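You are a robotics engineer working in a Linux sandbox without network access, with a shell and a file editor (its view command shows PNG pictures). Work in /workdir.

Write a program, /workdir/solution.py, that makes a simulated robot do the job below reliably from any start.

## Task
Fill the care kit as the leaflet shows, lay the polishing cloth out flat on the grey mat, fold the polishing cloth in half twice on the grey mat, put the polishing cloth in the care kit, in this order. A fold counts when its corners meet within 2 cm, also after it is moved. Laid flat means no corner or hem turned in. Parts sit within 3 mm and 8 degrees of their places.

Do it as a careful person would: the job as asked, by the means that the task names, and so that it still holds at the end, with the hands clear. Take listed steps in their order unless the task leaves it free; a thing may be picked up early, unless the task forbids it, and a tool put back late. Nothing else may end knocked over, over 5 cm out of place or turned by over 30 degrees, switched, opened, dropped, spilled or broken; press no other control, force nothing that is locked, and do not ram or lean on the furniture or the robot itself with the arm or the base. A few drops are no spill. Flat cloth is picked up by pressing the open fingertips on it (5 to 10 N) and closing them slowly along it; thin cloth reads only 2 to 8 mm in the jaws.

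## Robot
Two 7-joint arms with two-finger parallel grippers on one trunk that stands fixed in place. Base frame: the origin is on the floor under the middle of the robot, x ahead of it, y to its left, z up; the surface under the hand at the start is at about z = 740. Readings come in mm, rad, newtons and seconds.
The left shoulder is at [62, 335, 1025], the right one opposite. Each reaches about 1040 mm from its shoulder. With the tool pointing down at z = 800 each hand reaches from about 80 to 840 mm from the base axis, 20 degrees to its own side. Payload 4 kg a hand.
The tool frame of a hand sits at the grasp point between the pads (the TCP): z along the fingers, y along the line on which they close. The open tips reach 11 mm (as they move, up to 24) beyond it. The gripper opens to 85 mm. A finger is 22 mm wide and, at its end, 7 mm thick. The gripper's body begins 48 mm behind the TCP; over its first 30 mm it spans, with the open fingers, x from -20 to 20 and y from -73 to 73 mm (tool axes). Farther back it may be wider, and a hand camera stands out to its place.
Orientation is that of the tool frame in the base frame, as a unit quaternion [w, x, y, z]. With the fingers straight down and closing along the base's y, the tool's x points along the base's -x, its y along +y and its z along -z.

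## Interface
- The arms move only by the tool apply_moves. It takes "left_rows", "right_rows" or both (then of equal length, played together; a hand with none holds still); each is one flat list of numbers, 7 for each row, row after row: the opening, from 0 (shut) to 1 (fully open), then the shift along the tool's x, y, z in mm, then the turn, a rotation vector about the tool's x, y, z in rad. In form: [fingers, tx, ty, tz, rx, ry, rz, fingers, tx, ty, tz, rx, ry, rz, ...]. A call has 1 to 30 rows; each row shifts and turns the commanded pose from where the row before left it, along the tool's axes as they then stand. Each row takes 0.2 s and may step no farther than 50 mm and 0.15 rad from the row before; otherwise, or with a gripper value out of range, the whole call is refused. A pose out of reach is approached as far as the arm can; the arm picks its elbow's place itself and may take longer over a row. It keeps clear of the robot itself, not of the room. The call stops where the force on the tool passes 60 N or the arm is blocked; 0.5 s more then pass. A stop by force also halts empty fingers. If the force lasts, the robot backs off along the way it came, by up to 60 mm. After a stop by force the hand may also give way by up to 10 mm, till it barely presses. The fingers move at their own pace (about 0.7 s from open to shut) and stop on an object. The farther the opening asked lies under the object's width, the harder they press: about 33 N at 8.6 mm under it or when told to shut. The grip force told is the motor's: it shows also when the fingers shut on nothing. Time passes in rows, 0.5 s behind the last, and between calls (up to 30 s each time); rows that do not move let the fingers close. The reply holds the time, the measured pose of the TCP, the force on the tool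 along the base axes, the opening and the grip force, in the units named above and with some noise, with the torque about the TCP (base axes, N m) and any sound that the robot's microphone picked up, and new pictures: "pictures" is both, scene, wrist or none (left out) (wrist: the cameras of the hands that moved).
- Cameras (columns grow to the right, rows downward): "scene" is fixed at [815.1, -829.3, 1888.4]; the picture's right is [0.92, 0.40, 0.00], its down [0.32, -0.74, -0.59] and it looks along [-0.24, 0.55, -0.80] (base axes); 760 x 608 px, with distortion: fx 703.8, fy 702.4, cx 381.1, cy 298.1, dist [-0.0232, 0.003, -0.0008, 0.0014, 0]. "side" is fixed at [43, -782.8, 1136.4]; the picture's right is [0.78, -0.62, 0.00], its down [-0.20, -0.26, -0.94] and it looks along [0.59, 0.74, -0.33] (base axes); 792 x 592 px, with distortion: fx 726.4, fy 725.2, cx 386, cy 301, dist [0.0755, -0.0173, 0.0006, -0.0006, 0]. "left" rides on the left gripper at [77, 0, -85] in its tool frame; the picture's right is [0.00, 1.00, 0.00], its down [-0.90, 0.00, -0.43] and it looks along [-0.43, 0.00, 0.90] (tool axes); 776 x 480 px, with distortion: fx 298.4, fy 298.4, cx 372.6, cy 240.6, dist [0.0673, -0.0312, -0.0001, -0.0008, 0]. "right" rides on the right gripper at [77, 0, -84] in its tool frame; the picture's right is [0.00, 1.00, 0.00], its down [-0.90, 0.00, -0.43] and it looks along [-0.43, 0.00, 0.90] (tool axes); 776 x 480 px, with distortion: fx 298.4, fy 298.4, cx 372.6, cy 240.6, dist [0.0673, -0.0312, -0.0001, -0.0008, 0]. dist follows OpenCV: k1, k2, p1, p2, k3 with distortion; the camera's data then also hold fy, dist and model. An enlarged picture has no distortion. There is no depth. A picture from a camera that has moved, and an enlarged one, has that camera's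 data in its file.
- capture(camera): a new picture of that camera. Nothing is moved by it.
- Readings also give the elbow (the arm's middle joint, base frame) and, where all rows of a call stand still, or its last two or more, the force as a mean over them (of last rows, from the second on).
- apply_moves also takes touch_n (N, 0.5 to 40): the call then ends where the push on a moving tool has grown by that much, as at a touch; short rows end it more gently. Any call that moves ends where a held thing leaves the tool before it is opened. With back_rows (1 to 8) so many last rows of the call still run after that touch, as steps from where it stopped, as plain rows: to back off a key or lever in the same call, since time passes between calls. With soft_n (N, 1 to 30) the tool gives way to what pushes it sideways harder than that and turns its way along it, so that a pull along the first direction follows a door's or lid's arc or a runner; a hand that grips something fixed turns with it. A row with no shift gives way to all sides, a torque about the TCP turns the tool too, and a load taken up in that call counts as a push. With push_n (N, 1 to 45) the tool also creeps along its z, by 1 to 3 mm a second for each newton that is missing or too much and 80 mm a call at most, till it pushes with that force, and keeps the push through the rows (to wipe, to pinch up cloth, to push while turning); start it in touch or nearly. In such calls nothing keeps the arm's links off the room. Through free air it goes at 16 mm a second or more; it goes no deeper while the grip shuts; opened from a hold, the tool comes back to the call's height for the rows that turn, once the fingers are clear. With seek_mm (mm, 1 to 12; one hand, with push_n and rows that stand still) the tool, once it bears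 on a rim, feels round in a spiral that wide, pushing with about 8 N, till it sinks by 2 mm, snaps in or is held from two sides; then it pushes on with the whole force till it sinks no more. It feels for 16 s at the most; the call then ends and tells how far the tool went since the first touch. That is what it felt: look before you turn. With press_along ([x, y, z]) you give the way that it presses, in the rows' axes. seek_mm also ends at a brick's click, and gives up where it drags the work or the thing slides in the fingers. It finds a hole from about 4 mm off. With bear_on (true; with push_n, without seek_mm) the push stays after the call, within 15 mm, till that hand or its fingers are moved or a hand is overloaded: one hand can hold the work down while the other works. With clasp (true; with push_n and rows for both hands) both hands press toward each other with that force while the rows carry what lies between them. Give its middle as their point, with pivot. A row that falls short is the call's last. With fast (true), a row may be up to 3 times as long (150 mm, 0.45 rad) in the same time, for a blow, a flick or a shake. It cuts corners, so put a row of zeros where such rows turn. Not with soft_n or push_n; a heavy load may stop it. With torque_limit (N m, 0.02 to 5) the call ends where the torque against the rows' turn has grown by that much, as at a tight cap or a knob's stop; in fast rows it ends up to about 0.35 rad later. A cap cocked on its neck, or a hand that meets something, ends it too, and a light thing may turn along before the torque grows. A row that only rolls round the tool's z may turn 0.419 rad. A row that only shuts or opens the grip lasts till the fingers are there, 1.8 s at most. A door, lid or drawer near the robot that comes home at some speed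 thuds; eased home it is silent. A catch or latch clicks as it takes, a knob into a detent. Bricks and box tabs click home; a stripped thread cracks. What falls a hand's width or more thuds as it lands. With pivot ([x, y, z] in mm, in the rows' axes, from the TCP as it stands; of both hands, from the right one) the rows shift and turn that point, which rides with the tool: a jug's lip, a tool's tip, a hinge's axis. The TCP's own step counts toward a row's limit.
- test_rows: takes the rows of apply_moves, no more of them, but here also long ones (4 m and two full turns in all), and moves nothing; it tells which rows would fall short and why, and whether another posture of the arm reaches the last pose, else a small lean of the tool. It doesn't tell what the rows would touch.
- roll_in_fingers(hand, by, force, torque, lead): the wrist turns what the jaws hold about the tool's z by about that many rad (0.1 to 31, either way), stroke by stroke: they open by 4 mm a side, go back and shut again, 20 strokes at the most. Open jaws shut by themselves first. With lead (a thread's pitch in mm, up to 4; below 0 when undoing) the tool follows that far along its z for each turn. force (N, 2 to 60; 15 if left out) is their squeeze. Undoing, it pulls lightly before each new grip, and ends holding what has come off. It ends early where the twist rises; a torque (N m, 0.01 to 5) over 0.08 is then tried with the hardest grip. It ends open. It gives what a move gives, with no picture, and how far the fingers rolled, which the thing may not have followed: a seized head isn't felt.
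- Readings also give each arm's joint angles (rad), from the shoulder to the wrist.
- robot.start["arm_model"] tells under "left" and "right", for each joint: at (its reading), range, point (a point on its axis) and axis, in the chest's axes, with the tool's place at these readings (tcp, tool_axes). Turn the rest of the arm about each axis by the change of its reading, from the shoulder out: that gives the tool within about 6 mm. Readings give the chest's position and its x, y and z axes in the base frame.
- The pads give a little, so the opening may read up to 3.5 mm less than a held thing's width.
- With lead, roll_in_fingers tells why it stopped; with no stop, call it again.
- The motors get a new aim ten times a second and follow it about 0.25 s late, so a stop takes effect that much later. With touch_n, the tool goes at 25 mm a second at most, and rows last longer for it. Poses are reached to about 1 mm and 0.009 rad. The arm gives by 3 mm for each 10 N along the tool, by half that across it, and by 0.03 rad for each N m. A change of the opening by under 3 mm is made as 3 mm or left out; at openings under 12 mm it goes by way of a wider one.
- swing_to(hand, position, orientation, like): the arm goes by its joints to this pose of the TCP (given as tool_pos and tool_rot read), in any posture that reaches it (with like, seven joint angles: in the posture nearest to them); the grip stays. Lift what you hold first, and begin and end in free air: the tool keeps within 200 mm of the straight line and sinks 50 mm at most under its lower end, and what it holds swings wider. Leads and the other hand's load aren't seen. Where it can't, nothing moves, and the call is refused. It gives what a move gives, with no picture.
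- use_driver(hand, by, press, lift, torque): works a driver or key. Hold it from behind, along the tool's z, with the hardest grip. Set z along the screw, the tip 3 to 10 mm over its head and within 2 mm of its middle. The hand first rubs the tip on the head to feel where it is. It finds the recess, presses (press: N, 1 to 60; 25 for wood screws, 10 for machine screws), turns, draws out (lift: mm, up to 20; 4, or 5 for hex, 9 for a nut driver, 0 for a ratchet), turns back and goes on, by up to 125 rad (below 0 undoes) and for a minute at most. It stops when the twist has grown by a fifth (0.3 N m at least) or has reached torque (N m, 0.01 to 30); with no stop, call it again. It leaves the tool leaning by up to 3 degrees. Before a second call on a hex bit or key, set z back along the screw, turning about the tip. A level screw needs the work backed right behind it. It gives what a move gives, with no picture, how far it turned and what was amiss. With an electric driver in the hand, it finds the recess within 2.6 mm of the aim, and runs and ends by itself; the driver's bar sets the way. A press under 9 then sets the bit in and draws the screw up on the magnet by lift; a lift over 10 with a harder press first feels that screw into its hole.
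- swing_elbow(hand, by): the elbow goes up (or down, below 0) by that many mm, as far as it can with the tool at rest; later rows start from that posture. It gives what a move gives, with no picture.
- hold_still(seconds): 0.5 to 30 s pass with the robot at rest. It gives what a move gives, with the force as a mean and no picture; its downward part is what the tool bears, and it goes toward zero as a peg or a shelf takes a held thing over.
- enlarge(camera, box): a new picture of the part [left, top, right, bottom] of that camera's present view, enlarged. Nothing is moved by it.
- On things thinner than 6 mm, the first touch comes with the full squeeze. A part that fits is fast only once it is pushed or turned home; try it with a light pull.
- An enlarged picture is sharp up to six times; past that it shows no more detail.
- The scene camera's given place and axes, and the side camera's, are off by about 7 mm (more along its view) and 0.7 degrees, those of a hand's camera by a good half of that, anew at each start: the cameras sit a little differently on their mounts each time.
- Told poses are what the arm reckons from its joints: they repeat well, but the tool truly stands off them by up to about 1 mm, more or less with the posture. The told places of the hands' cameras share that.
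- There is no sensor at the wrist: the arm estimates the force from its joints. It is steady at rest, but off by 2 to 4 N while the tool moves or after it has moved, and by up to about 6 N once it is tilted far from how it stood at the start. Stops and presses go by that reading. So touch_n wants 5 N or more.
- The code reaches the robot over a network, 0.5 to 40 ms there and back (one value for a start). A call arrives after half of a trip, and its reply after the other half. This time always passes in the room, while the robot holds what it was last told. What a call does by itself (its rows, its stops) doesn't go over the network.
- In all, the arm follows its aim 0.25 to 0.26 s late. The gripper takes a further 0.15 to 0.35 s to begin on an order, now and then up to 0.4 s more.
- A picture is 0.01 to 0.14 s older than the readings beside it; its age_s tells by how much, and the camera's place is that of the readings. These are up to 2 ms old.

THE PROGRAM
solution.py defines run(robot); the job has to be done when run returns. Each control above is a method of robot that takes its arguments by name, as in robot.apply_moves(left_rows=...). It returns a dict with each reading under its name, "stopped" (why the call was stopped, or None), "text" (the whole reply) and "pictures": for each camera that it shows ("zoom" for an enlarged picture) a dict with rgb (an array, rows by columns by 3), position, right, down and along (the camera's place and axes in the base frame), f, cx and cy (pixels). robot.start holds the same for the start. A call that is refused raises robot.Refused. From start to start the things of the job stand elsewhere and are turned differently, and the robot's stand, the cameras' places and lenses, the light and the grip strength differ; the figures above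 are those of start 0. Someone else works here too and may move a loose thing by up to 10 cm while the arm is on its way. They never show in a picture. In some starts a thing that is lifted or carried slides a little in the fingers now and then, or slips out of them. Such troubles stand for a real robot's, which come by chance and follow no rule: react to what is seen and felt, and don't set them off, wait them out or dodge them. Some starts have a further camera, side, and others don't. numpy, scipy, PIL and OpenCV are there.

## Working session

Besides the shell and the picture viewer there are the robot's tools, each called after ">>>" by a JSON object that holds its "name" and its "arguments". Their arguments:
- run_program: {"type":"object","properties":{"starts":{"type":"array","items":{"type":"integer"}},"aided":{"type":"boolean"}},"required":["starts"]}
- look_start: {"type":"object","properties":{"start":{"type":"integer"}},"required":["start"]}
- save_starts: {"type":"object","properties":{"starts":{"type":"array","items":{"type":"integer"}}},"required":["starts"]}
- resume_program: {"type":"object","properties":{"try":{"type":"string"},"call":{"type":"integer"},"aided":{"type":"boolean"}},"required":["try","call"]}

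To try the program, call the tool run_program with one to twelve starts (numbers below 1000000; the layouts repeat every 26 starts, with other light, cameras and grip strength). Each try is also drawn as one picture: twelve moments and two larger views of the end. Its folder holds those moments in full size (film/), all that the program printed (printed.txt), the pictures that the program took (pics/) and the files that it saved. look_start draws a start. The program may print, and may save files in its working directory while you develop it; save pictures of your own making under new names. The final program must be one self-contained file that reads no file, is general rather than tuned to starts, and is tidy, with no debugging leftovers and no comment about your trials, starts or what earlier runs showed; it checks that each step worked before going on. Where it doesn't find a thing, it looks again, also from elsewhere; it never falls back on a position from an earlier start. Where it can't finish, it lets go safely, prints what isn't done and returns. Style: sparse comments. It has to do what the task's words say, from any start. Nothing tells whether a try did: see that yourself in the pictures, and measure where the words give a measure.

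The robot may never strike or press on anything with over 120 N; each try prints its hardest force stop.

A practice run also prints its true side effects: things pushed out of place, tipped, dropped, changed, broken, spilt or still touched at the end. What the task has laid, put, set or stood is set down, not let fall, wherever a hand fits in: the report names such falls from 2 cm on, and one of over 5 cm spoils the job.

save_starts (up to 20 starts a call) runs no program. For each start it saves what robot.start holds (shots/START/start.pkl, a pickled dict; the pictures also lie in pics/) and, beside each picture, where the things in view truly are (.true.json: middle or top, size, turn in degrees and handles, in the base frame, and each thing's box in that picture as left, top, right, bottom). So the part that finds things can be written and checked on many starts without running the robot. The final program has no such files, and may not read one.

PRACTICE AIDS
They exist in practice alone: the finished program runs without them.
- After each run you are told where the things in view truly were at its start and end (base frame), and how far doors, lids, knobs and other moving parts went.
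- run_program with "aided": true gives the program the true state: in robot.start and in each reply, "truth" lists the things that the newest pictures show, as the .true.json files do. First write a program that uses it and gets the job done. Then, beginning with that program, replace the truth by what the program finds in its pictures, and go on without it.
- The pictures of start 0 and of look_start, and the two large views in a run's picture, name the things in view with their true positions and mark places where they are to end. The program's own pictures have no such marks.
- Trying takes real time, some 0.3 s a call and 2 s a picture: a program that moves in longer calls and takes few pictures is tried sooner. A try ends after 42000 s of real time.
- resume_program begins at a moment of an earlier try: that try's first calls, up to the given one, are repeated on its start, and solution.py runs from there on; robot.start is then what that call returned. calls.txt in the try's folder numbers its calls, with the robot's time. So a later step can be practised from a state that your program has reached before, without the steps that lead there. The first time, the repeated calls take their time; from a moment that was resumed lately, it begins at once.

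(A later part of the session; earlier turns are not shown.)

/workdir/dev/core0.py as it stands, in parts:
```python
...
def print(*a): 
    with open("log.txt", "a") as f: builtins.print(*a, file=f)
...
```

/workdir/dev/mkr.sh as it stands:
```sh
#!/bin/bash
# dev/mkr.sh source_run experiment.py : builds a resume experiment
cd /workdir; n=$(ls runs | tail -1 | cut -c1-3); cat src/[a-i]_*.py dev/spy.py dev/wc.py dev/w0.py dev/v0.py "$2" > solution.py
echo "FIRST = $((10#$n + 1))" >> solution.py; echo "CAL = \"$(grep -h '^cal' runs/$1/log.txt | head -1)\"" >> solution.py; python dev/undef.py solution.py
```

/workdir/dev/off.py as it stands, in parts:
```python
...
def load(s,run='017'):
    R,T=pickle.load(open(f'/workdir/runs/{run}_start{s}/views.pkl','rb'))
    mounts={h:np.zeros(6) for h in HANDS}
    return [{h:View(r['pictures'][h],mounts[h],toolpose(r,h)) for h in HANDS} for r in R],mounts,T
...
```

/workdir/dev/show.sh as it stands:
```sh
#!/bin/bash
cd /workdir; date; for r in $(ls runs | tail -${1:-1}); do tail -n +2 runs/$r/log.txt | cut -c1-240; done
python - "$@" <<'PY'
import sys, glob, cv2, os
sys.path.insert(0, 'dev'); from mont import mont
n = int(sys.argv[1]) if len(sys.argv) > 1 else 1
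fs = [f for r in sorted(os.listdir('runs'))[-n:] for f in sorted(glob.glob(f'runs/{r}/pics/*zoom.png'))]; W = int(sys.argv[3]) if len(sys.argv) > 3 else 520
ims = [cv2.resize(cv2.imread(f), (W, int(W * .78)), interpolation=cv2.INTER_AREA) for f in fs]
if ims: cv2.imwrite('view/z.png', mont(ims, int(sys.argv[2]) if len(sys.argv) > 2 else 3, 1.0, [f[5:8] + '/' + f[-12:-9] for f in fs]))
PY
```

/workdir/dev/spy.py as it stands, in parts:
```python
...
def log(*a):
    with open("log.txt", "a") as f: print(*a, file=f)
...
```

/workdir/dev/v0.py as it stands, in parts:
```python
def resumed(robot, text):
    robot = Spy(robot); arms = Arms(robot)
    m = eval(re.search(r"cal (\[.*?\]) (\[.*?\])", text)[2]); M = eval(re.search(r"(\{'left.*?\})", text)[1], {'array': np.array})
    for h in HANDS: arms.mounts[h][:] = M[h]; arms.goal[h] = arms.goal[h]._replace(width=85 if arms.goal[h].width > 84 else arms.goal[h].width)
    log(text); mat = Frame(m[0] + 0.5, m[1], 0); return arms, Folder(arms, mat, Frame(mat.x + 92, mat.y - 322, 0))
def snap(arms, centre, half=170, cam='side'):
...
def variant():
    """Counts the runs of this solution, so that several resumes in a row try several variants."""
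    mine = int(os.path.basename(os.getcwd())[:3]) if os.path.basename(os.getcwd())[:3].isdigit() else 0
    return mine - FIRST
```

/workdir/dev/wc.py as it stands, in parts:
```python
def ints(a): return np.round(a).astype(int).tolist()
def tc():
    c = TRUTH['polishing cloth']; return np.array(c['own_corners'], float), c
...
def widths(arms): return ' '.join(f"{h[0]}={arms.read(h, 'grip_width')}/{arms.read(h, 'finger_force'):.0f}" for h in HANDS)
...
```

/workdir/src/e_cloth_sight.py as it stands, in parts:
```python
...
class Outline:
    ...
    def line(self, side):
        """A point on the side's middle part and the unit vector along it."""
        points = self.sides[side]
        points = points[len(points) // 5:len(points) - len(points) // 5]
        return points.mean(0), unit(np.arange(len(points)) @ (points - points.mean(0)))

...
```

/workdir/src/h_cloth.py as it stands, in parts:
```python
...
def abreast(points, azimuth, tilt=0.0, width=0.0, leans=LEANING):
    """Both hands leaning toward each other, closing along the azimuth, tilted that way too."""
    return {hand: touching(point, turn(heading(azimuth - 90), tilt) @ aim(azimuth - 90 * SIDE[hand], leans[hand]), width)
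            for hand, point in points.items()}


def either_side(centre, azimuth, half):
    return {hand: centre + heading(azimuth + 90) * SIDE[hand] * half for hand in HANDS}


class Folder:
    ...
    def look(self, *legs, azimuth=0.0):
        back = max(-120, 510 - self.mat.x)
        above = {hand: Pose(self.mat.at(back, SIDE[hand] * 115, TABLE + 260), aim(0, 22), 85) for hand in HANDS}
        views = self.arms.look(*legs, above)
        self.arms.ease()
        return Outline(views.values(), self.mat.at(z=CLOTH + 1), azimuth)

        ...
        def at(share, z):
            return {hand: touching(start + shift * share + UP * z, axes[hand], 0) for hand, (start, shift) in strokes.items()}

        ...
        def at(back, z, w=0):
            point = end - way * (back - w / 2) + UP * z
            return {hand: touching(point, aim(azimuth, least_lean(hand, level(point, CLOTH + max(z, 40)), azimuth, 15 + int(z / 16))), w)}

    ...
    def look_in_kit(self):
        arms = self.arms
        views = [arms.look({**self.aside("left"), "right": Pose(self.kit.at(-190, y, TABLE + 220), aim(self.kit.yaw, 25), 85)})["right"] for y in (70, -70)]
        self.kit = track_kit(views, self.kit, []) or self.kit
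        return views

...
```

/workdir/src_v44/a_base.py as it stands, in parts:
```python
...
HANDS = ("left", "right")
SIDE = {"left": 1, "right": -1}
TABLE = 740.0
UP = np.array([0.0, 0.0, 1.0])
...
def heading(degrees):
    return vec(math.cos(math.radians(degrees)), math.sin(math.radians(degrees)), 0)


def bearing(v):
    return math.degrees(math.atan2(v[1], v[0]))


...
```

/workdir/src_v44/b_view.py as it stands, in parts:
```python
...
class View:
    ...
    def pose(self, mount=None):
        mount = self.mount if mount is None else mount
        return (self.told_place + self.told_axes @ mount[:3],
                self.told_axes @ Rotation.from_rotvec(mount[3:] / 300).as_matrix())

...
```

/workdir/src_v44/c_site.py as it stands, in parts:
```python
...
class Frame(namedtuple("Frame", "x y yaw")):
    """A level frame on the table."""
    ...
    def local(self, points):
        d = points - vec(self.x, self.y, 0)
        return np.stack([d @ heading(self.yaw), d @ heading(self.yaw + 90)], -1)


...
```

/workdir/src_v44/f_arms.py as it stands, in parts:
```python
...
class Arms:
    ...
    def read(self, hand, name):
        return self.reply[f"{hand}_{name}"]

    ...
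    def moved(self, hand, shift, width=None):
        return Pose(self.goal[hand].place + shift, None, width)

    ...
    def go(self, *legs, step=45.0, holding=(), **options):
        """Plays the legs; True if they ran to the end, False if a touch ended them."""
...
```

```bash
cd /workdir; ls runs | tr '\n' ' ' | cut -c1-2500; echo; ls -lt --time-style=+%d_%H:%M dev | awk '{print $6,$7,$5}' | tr '\n' ';'
```

```text
003_start0 004_start0 005_start0 006_start0 006_start1 006_start19 007_start0 007_start104 007_start130 007_start156 007_start182 007_start208 007_start234 007_start26 007_start260 007_start286 007_start52 007_start78 008_start0 008_start1 008_start12 008_start19 008_start6 008_start7 009_start111 009_start137 009_start33 009_start59 009_start7 009_start85 010_start85 011_start111 011_start137 011_start33 011_start59 011_start7 011_start85 012_start59 013_start59 014_start111 014_start137 014_start33 014_start59 014_start7 014_start85 015_start0 015_start1 015_start11 015_start14 015_start15 015_start19 015_start4 015_start7 016_start0 017_start0 017_start1 017_start11 017_start14 017_start19 017_start2 017_start22 017_start3 017_start4 017_start5 017_start6 017_start7 018_start0 018_start1 018_start11 018_start14 018_start19 018_start2 018_start3 018_start5 018_start6 018_start7 019_start0 019_start1 019_start11 019_start14 019_start15 019_start19 019_start2 019_start22 019_start3 019_start4 019_start6 019_start7 020_start104 020_start105 020_start106 020_start107 020_start108 020_start111 020_start112 020_start115 020_start118 020_start119 020_start120 020_start123 021_start118 022_start118 023_start130 023_start131 023_start132 023_start133 023_start134 023_start135 023_start136 023_start138 023_start141 023_start145 023_start149 023_start152 024_start156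 024_start157 024_start158 024_start159 024_start160 024_start161 024_start162 024_start164 024_start167 024_start171 024_start175 024_start178 025_start157 026_start157 027_start157 028_start157 029_start157 030_start157 031_start157 032_start157 033_start157 034_start157 035_start157 036_start157 037_start157 038_start157 039_start157 040_start157 041_start157 042_start157 043_start312 043_start313 043_start314 043_start315 043_start316 043_start317 043_start318 043_start319 043_start320 043_start321 043_start322 043_start323 044_start312 044_start317 044_start319 044_start321 045_start338 045_start339 045_start340 045_start345 045_start346 045_start353 045_start357 045_start360 

  ;29_21:26 tv.py 1424;29_21:25 cz.py 985;29_20:10 t8.py 2198;29_20:09 w1.py 754;29_20:06 p6.py 1165;29_19:46 mkr.sh 362;29_19:46 mk.sh 127;29_19:46 undef.py 1741;29_19:46 wc.py 1263;29_19:38 t9.py 2777;29_19:37 w2.py 316;29_19:37 w0.py 1803;29_19:35 p5.py 1078;29_19:34 p4.py 865;29_19:31 p1.py 945;29_19:30 p3.py 476;29_19:29 p2.py 1449;29_19:24 pv.py 1295;29_18:21 e2.py 393;29_17:42 e3.py 1440;29_17:09 show.sh 654;29_17:06 zz.sh 531;29_16:33 e1.py 1417;29_16:33 v0.py 1261;29_15:49 fake.py 1529;29_15:47 ik.py 1222;29_15:43 rel.py 904;29_15:35 sq.py 928;29_15:06 t7.py 594;29_14:52 v1.py 139;29_14:52 v2.py 1762;29_14:28 top.py 1404;29_12:36 t6.py 742;29_12:36 t5.py 780;29_12:32 t3.py 911;29_12:30 t4.py 917;29_12:29 off.py 1869;29_12:23 folds.py 1118;29_11:11 z3.py 4802;29_11:07 lg.sh 259;29_10:25 spy.py 1968;29_10:25 z2.py 10066;29_10:25 z1.py 5272;29_10:22 t2.py 846;29_10:21 t1.py 587;29_10:15 y2.py 702;29_10:12 y1.py 3793;29_09:42 x9.py 7734;29_09:42 core0.py 9033;29_09:21 x8.py 6941;29_08:42 x7.py 932;29_08:28 x6.py 7120;29_08:06 x5.py 1792;29_07:40 x4.py 6294;29_06:45 x3.py 4392;29_06:31 x2.py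 1353;29_06:30 crop.py 487;29_06:18 x1.py 1445;29_06:06 last.sh 57;29_05:57 truth.py 397;29_05:56 mont.py 852;
```

```bash
cd /workdir; python -c "import mujoco; print(mujoco.__version__)"; for f in x5 x6 x7 x8 x9; do echo "=== $f"; cut -c1-220 dev/$f.py | head -28; done
```

```text
3.10.0
=== x5
def edge(p,R,w):
    # TCP that puts the lowest edge of the fingertips at p
    x=R[:,0]*(-1 if R[2,0]>0 else 1)
    return V(*p)-R[:,2]*ext(w)-x*11*(abs(R[2,0])>0.03)
def trial(g,M,kind,s):
    h='right'; print('TRIAL',kind,s); mode,w,f=kind
    E=V(540+s,-131-(8 if abs(s)<10 else 4),742); n=V(0,1,0)
    if mode=='push':
        P=E+n*16; R=aim(90,0)
        g.go({h:(at(P+UP*60,R,w),R,w/85)},{h:(at(P+UP*1,R,w),),'step':20},{h:(at(P+UP*1,R,w),),'n':2})
        z=[0,0,0,0,0,0]
        g.r=g.robot.apply_moves(right_rows=[w/85,*z]*6,push_n=f); g.show('push',[h])
        rows=[]
        for x in np.linspace(w,0,int(w/3.2)+1)[1:]: rows+=[x/85,*z]
        g.r=g.robot.apply_moves(right_rows=rows+[0,*z],push_n=f); g.show('shut',[h])
        g.cmd[h]=(g.pose(h)[0],R); g.grip[h]=0
    else:
        R=aim(90,25)
        if mode=='back':
            g.go({h:(edge(E+n*14+UP*50,R,w),R,w/85)},{h:(edge(E+n*14-UP*1.2,R,w),),'step':15},{h:(edge(E+n*14-UP*1.2,R,w),),'n':2},{h:(edge(E+n*28-UP*1.2,R,w),),'n':3},{h:(edge(E+n*28-UP*1.2,R,w),),'n':2},{h:(edge(E+n*26
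        P=E+n*(5 if mode=='back' else 1)-UP
        g.go({h:(edge(P+UP*14,R,w),R,w/85)},pictures='wrist')
        path=[(edge(P+UP*z,R,w),R,w/85) for z in (5,0,-f,-f)]+[(edge(P-UP*f,R,x),R,x/85) for x in [*np.linspace(w,0,6)[1:],0]]
        g.play({h:path}); g.show('pinch',[h])
    g.go({h:(g.cmd[h][0]+UP*35,)},step=12); g.show('lift',[h])
    g.snap('side',E+UP*15,90); g.cloth()
    g.go({h:(g.cmd[h][0]-UP*28,)},{h:(None,None,30/85),'n':3},{h:(g.cmd[h][0]+UP*20,)},step=15)
K=[[('push',30,8),('back',26,2.6)],[('push',44,20),('rim',30,3)],[('back',30,2.6),('push',60,10)]]
=== x6
def held(g,H=HANDS):
    if min(g.r[h+'_grip_width'] for h in H)<0.2: print('MISSED'); raise SystemExit
def over(M): return {h:(M+V(-60,S[h]*120,240),aim(0,25)) for h in HANDS}
def unpinch(g,P,R,w,press=2.4,n=4,then=(),shift=None,**kw):
    path={}
    for h in P:
        d=shift[h] if shift else V(0,0,0)
        path[h]=[(at(P[h]+UP*z,R[h]),R[h],0) for z in (3,-press,-press)]
        path[h]+=[(at(P[h]-UP*press+d*x/w,R[h],x),R[h],x/85) for x in [*np.linspace(0,w,n+1)[1:],w,w]]
        path[h]+=[(at(P[h]+d+UP*z,R[h],w),R[h],w/85) for z in (3,12,30)]
    g.play(path); g.show('unpinched',list(P))
    if then: g.go(*then,**kw)
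def pinch3(g,P,R,w,press,pre=(),step=5):
    H=list(P); g.go(*pre,{h:(at(P[h]+UP*14,R[h],w),R[h],w/85) for h in H}); path={}
    for h in H:
        path[h]=[(at(P[h]+UP*z,R[h],w),R[h],w/85) for z in (5,0,-press[h]/2,-press[h],-press[h])]
        path[h]+=[(at(P[h]-UP*press[h],R[h],x),R[h],x/85) for x in [*np.linspace(w,0,int(w/step)+1)[1:],0]]
    g.play(path); g.show('pinch',H)
    g.go({**{h:(at(P[h]-UP*1.5,R[h]),) for h in H},'n':2},{**{h:(at(P[h]-UP*1.5,R[h]),) for h in H},'n':2}); g.show('eased',H)
def pull(g): return (g.r['right_contact_force'][1]-g.r['left_contact_force'][1])/2
def pass1(g,M,wide):
    C=g.cloth(); a=deg(C[2]-C[3]); P={};R={};AZ={};E={}
    E['left']=a+30; E['right']=deg(C[0]-C[2])-19-45
    w=26; P['left']=C[3]+dirv(E['left'])*26+dirv(E['left']-90)*11; P['right']=C[2]+dirv(E['right'])*25+dirv(E['right']+90)*11
    AZ={'left':E['left']+90,'right':E['right']-90}; half=112; back=10
    for h in HANDS: P[h][2]=741; R[h]=aim(AZ[h],max(10,need(h,P[h],AZ[h])))
    pinch2(g,P,R,w,pre=[{h:(at(P[h]+UP*120,R[h]),R[h],w/85) for h in HANDS}]); held(g)
    R={h:aim(0,20) for h in HANDS}
=== x7
def trial(g,M,w,press,lean,ws):
    h='right'; print('TRIAL',w,press); C=g.cloth()
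    P=V(546,-122+15,742); R=aim(90,lean)
    g.go({'left':(M+V(-60,330,260),),h:(at(P+UP*60,R,w),R,w/85)})
    g.play({h:[(at(P+UP*z,R,w),R,w/85) for z in (30,14,5,0,-press/2,-press,-press)]}); g.show('down',[h])
    x=w
    for x1 in ws:
        g.play({h:[(at(P-UP*press,R,v),R,v/85) for v in np.linspace(x,x1,int((x-x1)/5)+1)[1:]]}); x=x1; g.show('close',[h])
        g.snap('side',P+V(0,-10,10),60); g.cloth()
    g.go({h:(at(P+UP*1.5,R,x),),'n':2},{h:(at(P+UP*1.5,R,x),),'n':1},{h:(at(P+UP*1.5,R),None,0),'n':2},{h:(at(P+UP*1.5,R),),'n':2}); g.show('shut',[h])
    g.snap('side',P+V(0,-10,10),60); g.cloth()
    g.go({h:(g.cmd[h][0]+UP*35,)},step=12); g.show('lift',[h])
    g.snap('side',P+UP*15,90); g.cloth()
def run(robot):
    g,M=resumed(robot)
    w,press,lean=[(64,3.5,8),(64,12,8)][runno()%2]
    trial(g,M,w,press,lean,(54,44,34,22))
=== x8
def held(g,H=HANDS):
    if min(g.r[h+'_grip_width'] for h in H)<0.2: print('MISSED'); raise SystemExit
def over(M): return {h:(M+V(-60,S[h]*120,240),aim(0,25)) for h in HANDS}
def unpinch(g,P,R,w,press=2.4,n=4,then=(),shift=None,**kw):
    path={}
    for h in P:
        d=shift[h] if shift else V(0,0,0)
        path[h]=[(at(P[h]+UP*z,R[h]),R[h],0) for z in (3,-press,-press)]
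        path[h]+=[(at(P[h]-UP*press+d*x/w,R[h],x),R[h],x/85) for x in [*np.linspace(0,w,n+1)[1:],w,w]]
        path[h]+=[(at(P[h]+d+UP*z,R[h],w),R[h],w/85) for z in (3,12,30)]
    g.play(path); g.show('unpinched',list(P))
    if then: g.go(*then,**kw)
def pinch3(g,P,R,w,press,pre=(),step=5):
    H=list(P); g.go(*pre,{h:(at(P[h]+UP*14,R[h],w),R[h],w/85) for h in H}); path={}
    for h in H:
        path[h]=[(at(P[h]+UP*z,R[h],w),R[h],w/85) for z in (5,0,-press[h]/2,-press[h],-press[h])]
        path[h]+=[(at(P[h]-UP*press[h],R[h],x),R[h],x/85) for x in [*np.linspace(w,0,int(w/step)+1)[1:],0]]
    g.play(path); g.show('pinch',H)
    g.go({**{h:(at(P[h]-UP*1.5,R[h]),) for h in H},'n':2},{**{h:(at(P[h]-UP*1.5,R[h]),) for h in H},'n':2}); g.show('eased',H)
def pull(g): return (g.r['right_contact_force'][1]-g.r['left_contact_force'][1])/2
def pass1(g,M,wide):
    C=g.cloth(); a=deg(C[2]-C[3]); P={};R={};AZ={};E={}
    E['left']=a+30; E['right']=deg(C[0]-C[2])-19-45
    w=26; P['left']=C[3]+dirv(E['left'])*26+dirv(E['left']-90)*11; P['right']=C[2]+dirv(E['right'])*25+dirv(E['right']+90)*11
    AZ={'left':E['left']+90,'right':E['right']-90}; half=112; back=10
    for h in HANDS: P[h][2]=741; R[h]=aim(AZ[h],max(10,need(h,P[h],AZ[h])))
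    pinch2(g,P,R,w,pre=[{h:(at(P[h]+UP*120,R[h]),R[h],w/85) for h in HANDS}]); held(g)
    R={h:aim(0,20) for h in HANDS}
=== x9
def held(g,H=HANDS):
    if min(g.r[h+'_grip_width'] for h in H)<0.2: print('MISSED'); raise SystemExit
def over(M): return {h:(M+V(-60,S[h]*120,240),aim(0,25)) for h in HANDS}
def unpinch(g,P,R,w,press=2.4,n=4,then=(),shift=None,**kw):
    path={}
    for h in P:
        d=shift[h] if shift else V(0,0,0)
        path[h]=[(at(P[h]+UP*z,R[h]),R[h],0) for z in (3,-press,-press)]
        path[h]+=[(at(P[h]-UP*press+d*x/w,R[h],x),R[h],x/85) for x in [*np.linspace(0,w,n+1)[1:],w,w]]
        path[h]+=[(at(P[h]+d+UP*z,R[h],w),R[h],w/85) for z in (3,12,30)]
    g.play(path); g.show('unpinched',list(P))
    if then: g.go(*then,**kw)

def pull(g): return (g.r['right_contact_force'][1]-g.r['left_contact_force'][1])/2
def gather(g,P,R,w,press=3.2,pre=(),tries=2):
    H=list(P); g.go(*pre,{h:(at(P[h]+UP*14,R[h],w),R[h],w/85) for h in H}); path={}
    for h in H:
        path[h]=[(at(P[h]+UP*z,R[h],w),R[h],w/85) for z in (5,0,-press,-press)]
        path[h]+=[(at(P[h]-UP*press,R[h],x),R[h],x/85) for x in np.linspace(w,13,int((w-13)/6)+1)[1:]]
        path[h]+=[(at(P[h]-UP*press*.6,R[h],0),R[h],0)]*2
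    g.play(path); g.show('gather',H)
    miss=[h for h in H if g.r[h+'_grip_width']<0.3]
    if miss and tries: gather(g,{h:P[h] for h in miss},R,w+8,press,pre=[{h:(at(P[h]+UP*14,R[h]),) for h in miss}],tries=tries-1)
def pass1(g,M,w):
    C=g.cloth(); a=deg(C[2]-C[3]); P={};R={};AZ={};E={}
    E['left']=a+30; E['right']=deg(C[0]-C[2])-19-45
    P['left']=C[3]+dirv(E['left'])*(w/2+13)+dirv(E['left']-90)*12; P['right']=C[2]+dirv(E['right'])*(w/2+12)+dirv(E['right']+90)*12
    AZ={'left':E['left']+90,'right':E['right']-90}; half=138-w
```

```bash
cd /workdir; cat > dev/e4.py <<'E'
def tell(f, tag, centre=None, half=100):
    if centre is not None: snap(f.arms, centre, half)
    log('   ', tag, widths(f.arms), [f.arms.read(h, 'contact_force') for h in HANDS], ints(tc()[0]))
def run(robot):
    arms, f = resumed(robot, CAL); log(os.getcwd(), variant())
    square = f.look(azimuth=0); f.look_in_kit()
    pin, half, thick = [(46, 58, 4.2), (46, 58, 2.0), (30, 58, 3.0)][variant() % 3]
    point, across = square.line(1)
    frame = Frame(*point[:2], bearing(across) + 90)
    x, y = frame.local(square.points).T
    centre = (y[x < pin].min() + y[x < pin].max()) / 2
    C = frame.at(50, centre, TABLE + 25); tell(f, 'before', C)
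    pins = either_side(frame.at(pin, centre), frame.yaw, half); W = pin + 14
    def grip(z, w):
        tilt = math.degrees(math.asin(thick / (max(w, 14) + 6)))
        return abreast({h: p - heading(frame.yaw) * w / 2 + UP * z for h, p in pins.items()}, frame.yaw, tilt, w)
    beside = {hand: pose._replace(place=pose.place + heading(frame.yaw + 90) * SIDE[hand] * 30) for hand, pose in grip(110, W).items()}
    arms.go(beside, grip(45, W), grip(14, W)); arms.go(*(grip(z, W) for z in (5, 0, -3, -3, -3))); tell(f, 'down', C)
    ws = np.linspace(W, 13, int((W - 13) / 4) + 1)[1:]; k = len(ws) // 2
    arms.go(*(grip(-3, w) for w in ws[:k])); tell(f, 'half', C)
    arms.go(*(grip(-3, w) for w in ws[k:])); tell(f, '13', C)
    arms.go(grip(-2, 0), grip(-2, 0)); tell(f, 'shut', C)
    arms.go({h: arms.moved(h, heading(frame.yaw) * 10 + UP * 45) for h in HANDS}, step=20); tell(f, 'up45', C + UP * 20)
    arms.go({h: arms.moved(h, heading(frame.yaw) * 30 + UP * 125) for h in HANDS}, step=30); tell(f, 'hang', C + UP * 95 + heading(frame.yaw) * 35, 120)
E
dev/mkr.sh 045_start353 dev/e4.py
```

```text
(no output)
```

>>> {"name": "resume_program", "arguments": {"try": "045_start353", "call": 35, "aided": true}}

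```text
start 353: the program ran to its end; ended at 148 s after 18 calls; force stops 0; side effects: ck cloth is still touched; picture: runs/046_start353/film.png
truly, at the start (base frame, mm): link tube middle [622.0, 295.0, 769.0], turned -102.0 degrees; cleaner bottle middle [617.0, 244.0, 776.0], turned 176.0 degrees; polish tin middle [752.0, 318.0, 754.0], turned -35.0 degrees; black loupe middle [493.0, 286.0, 757.0], turned -165.0 degrees; polishing cloth middle [561.0, 19.0, 748.0], its own corners [[441.0, 35.0, 741.0], [395.0, -40.0, 742.0], [659.0, -67.0, 741.0], [658.0, 176.0, 742.0]], 45% lying open; grey mat top [565.0, -10.0, 740.0], turned -90.0 degrees; care kit top [507.0, -332.0, 745.0], turned -90.0 degrees; care kit middle [545.0, -332.0, 753.0], turned -90.0 degrees; care kit leaflet middle [867.0, 12.0, 873.0], turned -76.0 degrees
truly, at the end (base frame, mm): link tube middle [622.0, 295.0, 769.0], turned -102.0 degrees; cleaner bottle middle [617.0, 244.0, 776.0], turned 176.0 degrees; polish tin middle [752.0, 318.0, 754.0], turned -35.0 degrees; black loupe middle [493.0, 286.0, 757.0], turned -165.0 degrees; polishing cloth middle [565.0, 26.0, 862.0], its own corners [[573.0, -47.0, 794.0], [568.0, -31.0, 778.0], [554.0, -27.0, 778.0], [548.0, -21.0, 776.0]], 6% lying open; grey mat top [565.0, -10.0, 740.0], turned -90.0 degrees; care kit top [507.0, -332.0, 745.0], turned -90.0 degrees; care kit leaflet middle [867.0, 12.0, 873.0], turned -76.0 degrees; care kit middle [545.0, -332.0, 753.0], turned -90.0 degrees
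```

```bash
cd /workdir; dev/show.sh 1 3 520
```

```text
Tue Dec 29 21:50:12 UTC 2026
/workdir/runs/046_start353 0
  [1] see A=0.251 L=[148, 151, 148, 144] tips=[98, 107, 92, 107] T [[620, -61], [629, -56], [620, -58], [619, -56]] open=0.27 top=759 max=10
    before l=85.2/0 r=85.2/0 [[-0.4, 0.5, -1.2], [0.7, 2.5, -0.1]] [[620, -61, 753], [629, -56, 747], [620, -58, 745], [619, -56, 741]]
    down l=60.4/1 r=59.6/1 [[0.7, 1.1, 6.8], [-0.4, 1.2, 6.6]] [[620, -61, 753], [629, -56, 746], [620, -58, 745], [619, -56, 741]]
    half l=40.4/4 r=39.6/2 [[-7.7, 1.3, 7.5], [-3.5, 3.1, 5.3]] [[621, -60, 753], [629, -55, 747], [620, -58, 746], [619, -56, 741]]
    13 l=13.6/2 r=12.8/2 [[-5.1, 1.1, 6.7], [-5.5, 1.1, 6.5]] [[638, -45, 753], [646, -38, 746], [636, -43, 745], [634, -43, 741]]
    shut l=4.0/25 r=4.8/3 [[-5.2, 3.3, 9.7], [-4.0, 0.0, 6.4]] [[640, -49, 754], [649, -40, 746], [639, -44, 745], [637, -44, 741]]
    up45 l=3.2/28 r=2.8/28 [[-0.4, 1.8, -1.8], [-0.7, 2.7, -0.6]] [[635, -48, 755], [645, -39, 747], [635, -43, 745], [633, -43, 741]]
    hang l=3.2/28 r=2.8/28 [[-2.1, 0.8, -0.5], [-0.9, 2.3, -0.4]] [[573, -47, 794], [568, -31, 778], [554, -27, 778], [548, -21, 776]]
```

View /workdir/view/z.png

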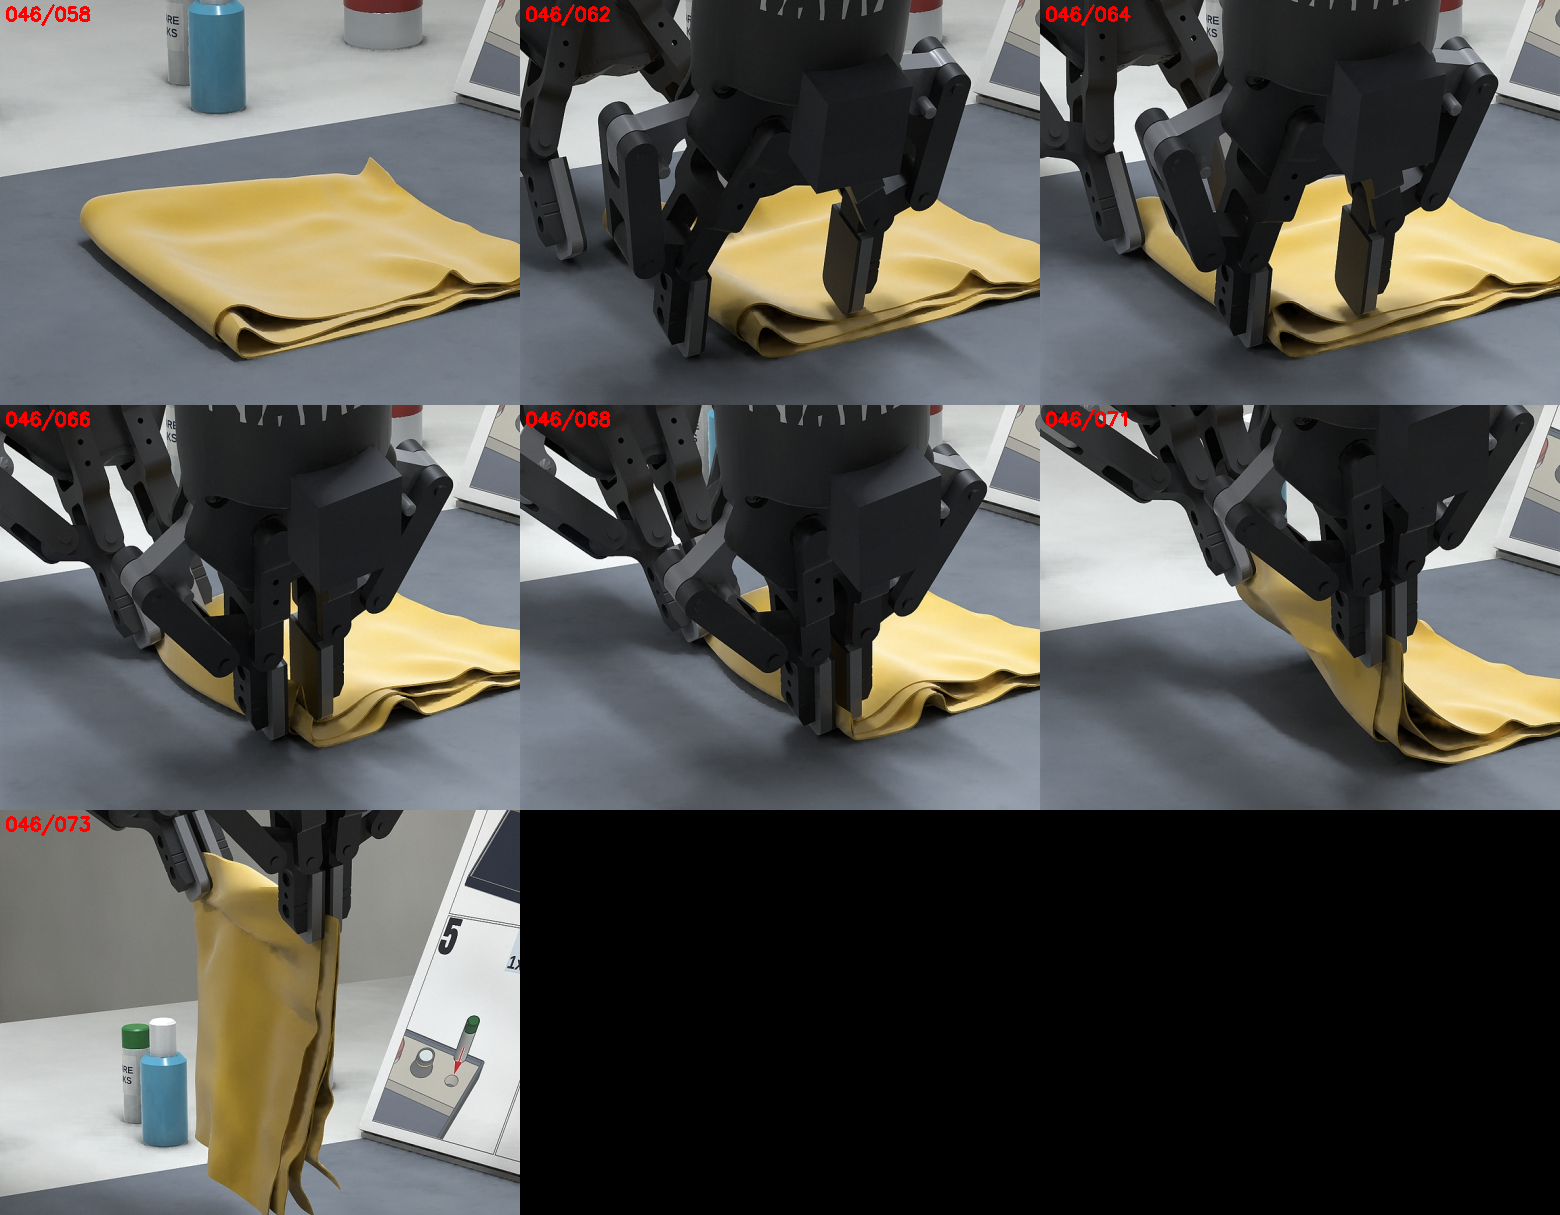

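```bash
cd /workdir; ls -l --time-style=full-iso runs/046_start353 runs/046_start353/pics | awk '{print $7,$9}' | cut -c1-8,19- | sort | awk 'NR<6 || NR%12==0'; uptime; ps aux --sort=-%cpu | head -5 | cut -c1-150
```

```text
 
 
 
 
 
00:00:00 055_right.json
00:00:00 064_zoom.json
21:32:04 printed.txt
 21:51:37 up 16:10,  0 users,  load average: 0.00, 0.00, 0.00
USER       PID %CPU %MEM    VSZ   RSS TTY      STAT START   TIME COMMAND
root     10547  0.4  0.0      0     0 ?        I    19:22   0:39 [kdamond.0]
root         1  0.3  0.3  66440 14164 ?        S<Ll 05:40   3:09 /process_api --firecracker-init --addr 0.0.0.0:2024 --max-ws-buffer-size 32768 --bloc
root     12067  0.0  0.0      0     0 ?        I    21:22   0:00 [kworker/0:1-virtio_vsock]
```

>>> {"name": "resume_program", "arguments": {"try": "045_start353", "call": 35, "aided": true}}

```text
start 353: the program ran to its end; ended at 147 s after 18 calls; force stops 0; side effects: ck cloth is still touched; picture: runs/047_start353/film.png
truly, at the start (base frame, mm): link tube middle [622.0, 295.0, 769.0], turned -102.0 degrees; cleaner bottle middle [617.0, 244.0, 776.0], turned 176.0 degrees; polish tin middle [752.0, 318.0, 754.0], turned -35.0 degrees; black loupe middle [493.0, 286.0, 757.0], turned -165.0 degrees; polishing cloth middle [561.0, 19.0, 748.0], its own corners [[441.0, 35.0, 741.0], [395.0, -40.0, 742.0], [659.0, -67.0, 741.0], [658.0, 176.0, 742.0]], 45% lying open; grey mat top [565.0, -10.0, 740.0], turned -90.0 degrees; care kit top [507.0, -332.0, 745.0], turned -90.0 degrees; care kit middle [545.0, -332.0, 753.0], turned -90.0 degrees; care kit leaflet middle [867.0, 12.0, 873.0], turned -76.0 degrees
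truly, at the end (base frame, mm): link tube middle [622.0, 295.0, 769.0], turned -102.0 degrees; cleaner bottle middle [617.0, 244.0, 776.0], turned 176.0 degrees; polish tin middle [752.0, 318.0, 754.0], turned -35.0 degrees; black loupe middle [493.0, 286.0, 757.0], turned -165.0 degrees; polishing cloth middle [566.0, 20.0, 869.0], its own corners [[583.0, -54.0, 805.0], [578.0, -44.0, 792.0], [562.0, -44.0, 796.0], [554.0, -40.0, 789.0]], 5% lying open; grey mat top [565.0, -10.0, 740.0], turned -90.0 degrees; care kit top [507.0, -332.0, 745.0], turned -90.0 degrees; care kit leaflet middle [867.0, 12.0, 873.0], turned -76.0 degrees; care kit middle [545.0, -332.0, 753.0], turned -90.0 degrees
```

```bash
cd /workdir; dev/show.sh 1 3 520
```

```text
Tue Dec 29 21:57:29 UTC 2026
/workdir/runs/047_start353 1
  [1] see A=0.251 L=[148, 151, 148, 145] tips=[98, 109, 95, 106] T [[620, -61], [629, -56], [620, -58], [619, -56]] open=0.27 top=759 max=10
    before l=85.2/0 r=85.2/0 [[-0.4, 0.6, -1.5], [-0.3, 3.0, 0.3]] [[620, -61, 753], [629, -56, 747], [620, -58, 745], [619, -56, 741]]
    down l=60.4/1 r=59.6/2 [[-1.0, 2.4, 3.8], [-0.5, -0.4, 9.0]] [[620, -61, 752], [629, -56, 746], [620, -58, 745], [619, -56, 741]]
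    half l=38.8/1 r=38.8/2 [[-4.1, 1.1, 3.5], [-3.1, -0.9, 8.3]] [[620, -60, 754], [628, -56, 747], [619, -58, 745], [618, -57, 741]]
    13 l=12.8/2 r=13.6/2 [[-4.2, 1.6, 3.8], [-5.4, 0.3, 7.9]] [[620, -60, 754], [628, -56, 747], [619, -58, 745], [618, -57, 741]]
    shut l=4.4/5 r=7.2/12 [[-0.7, 0.0, 2.8], [-4.7, 1.8, 8.4]] [[625, -61, 754], [632, -57, 747], [622, -59, 745], [622, -58, 741]]
    up45 l=4.0/4 r=7.2/11 [[-1.8, 0.3, -3.6], [0.7, 1.9, -0.6]] [[628, -55, 755], [635, -50, 747], [626, -53, 745], [625, -52, 741]]
    hang l=4.0/5 r=7.2/11 [[0.3, 0.5, -0.5], [0.8, 1.6, -1.3]] [[583, -54, 805], [578, -44, 792], [562, -44, 796], [554, -40, 789]]
```

View /workdir/view/z.png

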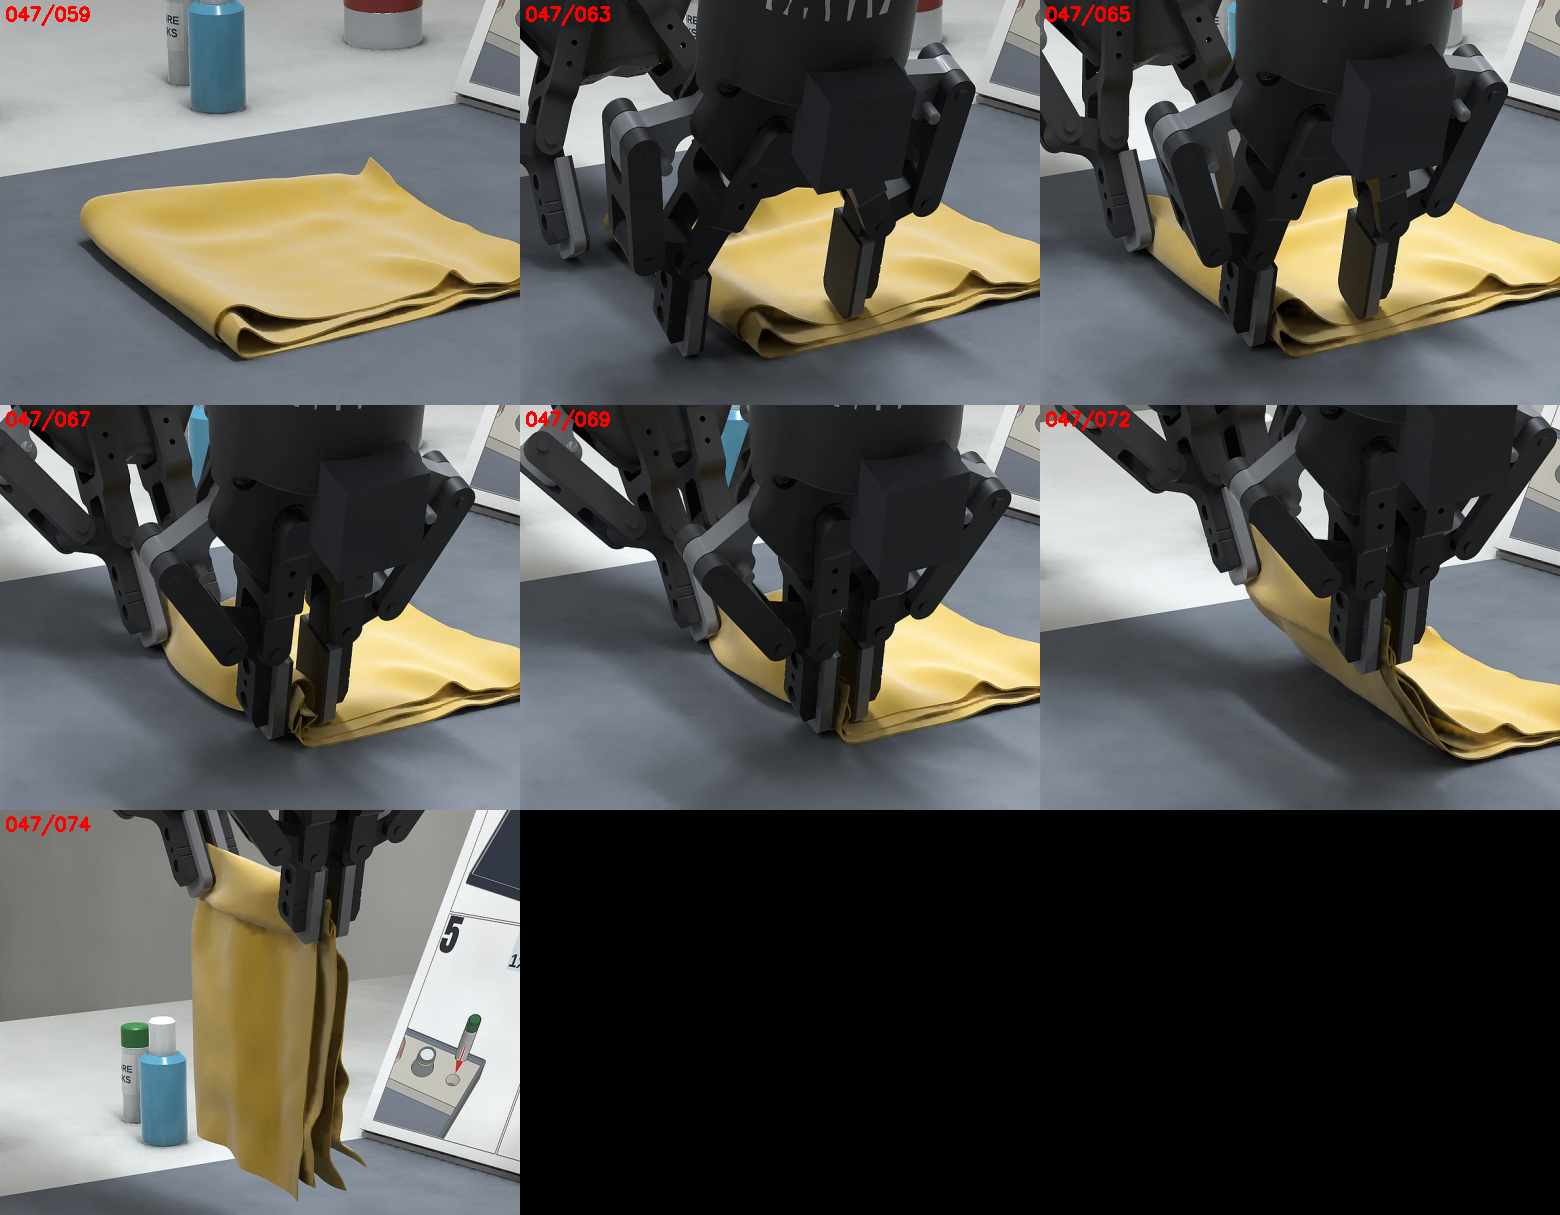

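```bash
cd /workdir; for r in 345 346 339; do echo == $r; grep -A9 "fold_twice" runs/045_start$r/log.txt | head -11 | cut -c1-200; done; python - <<'E'
import pickle,glob,numpy as np
for r,c in (('345',36),('346',39),('339',35),('353',34)):
    for f in sorted(glob.glob(f'runs/045_start{r}/r0*.pkl')):
        n=int(f[-7:-4])
        if c-2<=n<=c+1: print(r,n,pickle.load(open(f,'rb'))[1]['polishing cloth']['own_corners'])
E
python dev/tv.py 4 0.85 110 045_345:37 045_346:40 045_339:36 045_353:35
```

```text
== 345
[28] t=104.4 fold_twice
   pinch 58 l=3.3/5 r=3.6/7
    beneath 0.00 l=2.1/35 r=3.3/5 [[465, -91, 790], [464, -88, 794], [694, -40, 747], [698, -40, 741]]
    tail [623. -72.  -3.] l=2.1/36 r=3.3/6 [[476, -75, 854], [476, -72, 859], [620, -66, 747], [624, -66, 741]]
    open l=56.4/0 r=56.1/0 [[584, -73, 749], [594, -68, 750], [621, -67, 747], [624, -66, 741]]
  [37] see A=0.247 L=[146, 149, 146, 143] tips=[109, 115, 92, 113] T [[618, -74], [627, -67], [621, -68], [624, -67]] open=0.26 top=761 max=11
   reached 3 True
[37] t=137.8 stow
   pinch 60 l=3.6/11 r=4.5/6
    hang l=3.6/11 r=4.5/6 [[589, -79, 795], [586, -70, 781], [578, -59, 778], [570, -63, 775]]
== 346
[32] t=132.3 fold_twice
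   pinch 58 l=3.6/5 r=5.3/5
    beneath 0.00 l=3.6/4 r=2.6/36 [[576, -89, 788], [574, -87, 790], [797, -4, 744], [793, -1, 741]]
    tail [676. -48.  -2.] l=3.3/4 r=2.6/36 [[525, -55, 853], [524, -52, 855], [674, -44, 743], [671, -39, 741]]
    open l=56.1/0 r=56.1/0 [[645, -44, 758], [648, -41, 759], [676, -43, 746], [674, -38, 741]]
  [40] see A=0.249 L=[142, 147, 152, 143] tips=[102, 93, 116, 110] T [[694, -41], [692, -39], [676, -45], [674, -39]] open=0.27 top=761 max=20
   reached 3 True
[40] t=157.4 stow
   pinch 60 l=3.6/36 r=5.9/11
    hang l=3.3/36 r=2.6/36 [[638, -43, 776], [634, -29, 765], [622, -20, 759], [619, -14, 755]]
== 339
[27] t=97.0 fold_twice
   pinch 58 l=2.3/24 r=7.1/8
    beneath 0.67 l=2.3/24 r=7.1/8 [[567, -88, 741], [625, -87, 792], [848, -11, 744], [850, -8, 741]]
    tail [676. -62.  -8.] l=2.3/24 r=7.1/9 [[518, 71, 746], [526, -52, 856], [675, -57, 744], [677, -53, 741]]
    open l=55.9/0 r=56.4/0 [[559, 71, 756], [651, -53, 755], [678, -58, 743], [676, -54, 741]]
  [35] see A=0.271 L=[162, 153, 161, 141] tips=[105, 95, 95, 103] T [[606, 70], [719, -66], [677, -59], [676, -54]] open=0.28 top=769 max=177
   reached 3 True
[35] t=123.1 stow
   pinch 60 l=4.8/5 r=3.7/24
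    hang l=4.4/4 r=3.7/24 [[685, -62, 773], [688, -57, 769], [649, -59, 803], [642, -55, 803]]
345 36 [[618.0, -74.0, 757.0], [627.0, -67.0, 754.0], [621.0, -68.0, 746.0], [624.0, -67.0, 741.0]]
346 40 [[694.0, -41.0, 748.0], [692.0, -39.0, 746.0], [676.0, -45.0, 743.0], [674.0, -39.0, 741.0]]
339 35 [[606.0, 70.0, 751.0], [719.0, -66.0, 744.0], [677.0, -59.0, 742.0], [676.0, -54.0, 741.0]]
339 36 [[606.0, 70.0, 751.0], [719.0, -66.0, 744.0], [677.0, -59.0, 742.0], [676.0, -54.0, 741.0]]
353 34 [[620.0, -61.0, 753.0], [629.0, -56.0, 747.0], [620.0, -58.0, 745.0], [619.0, -56.0, 741.0]]
```

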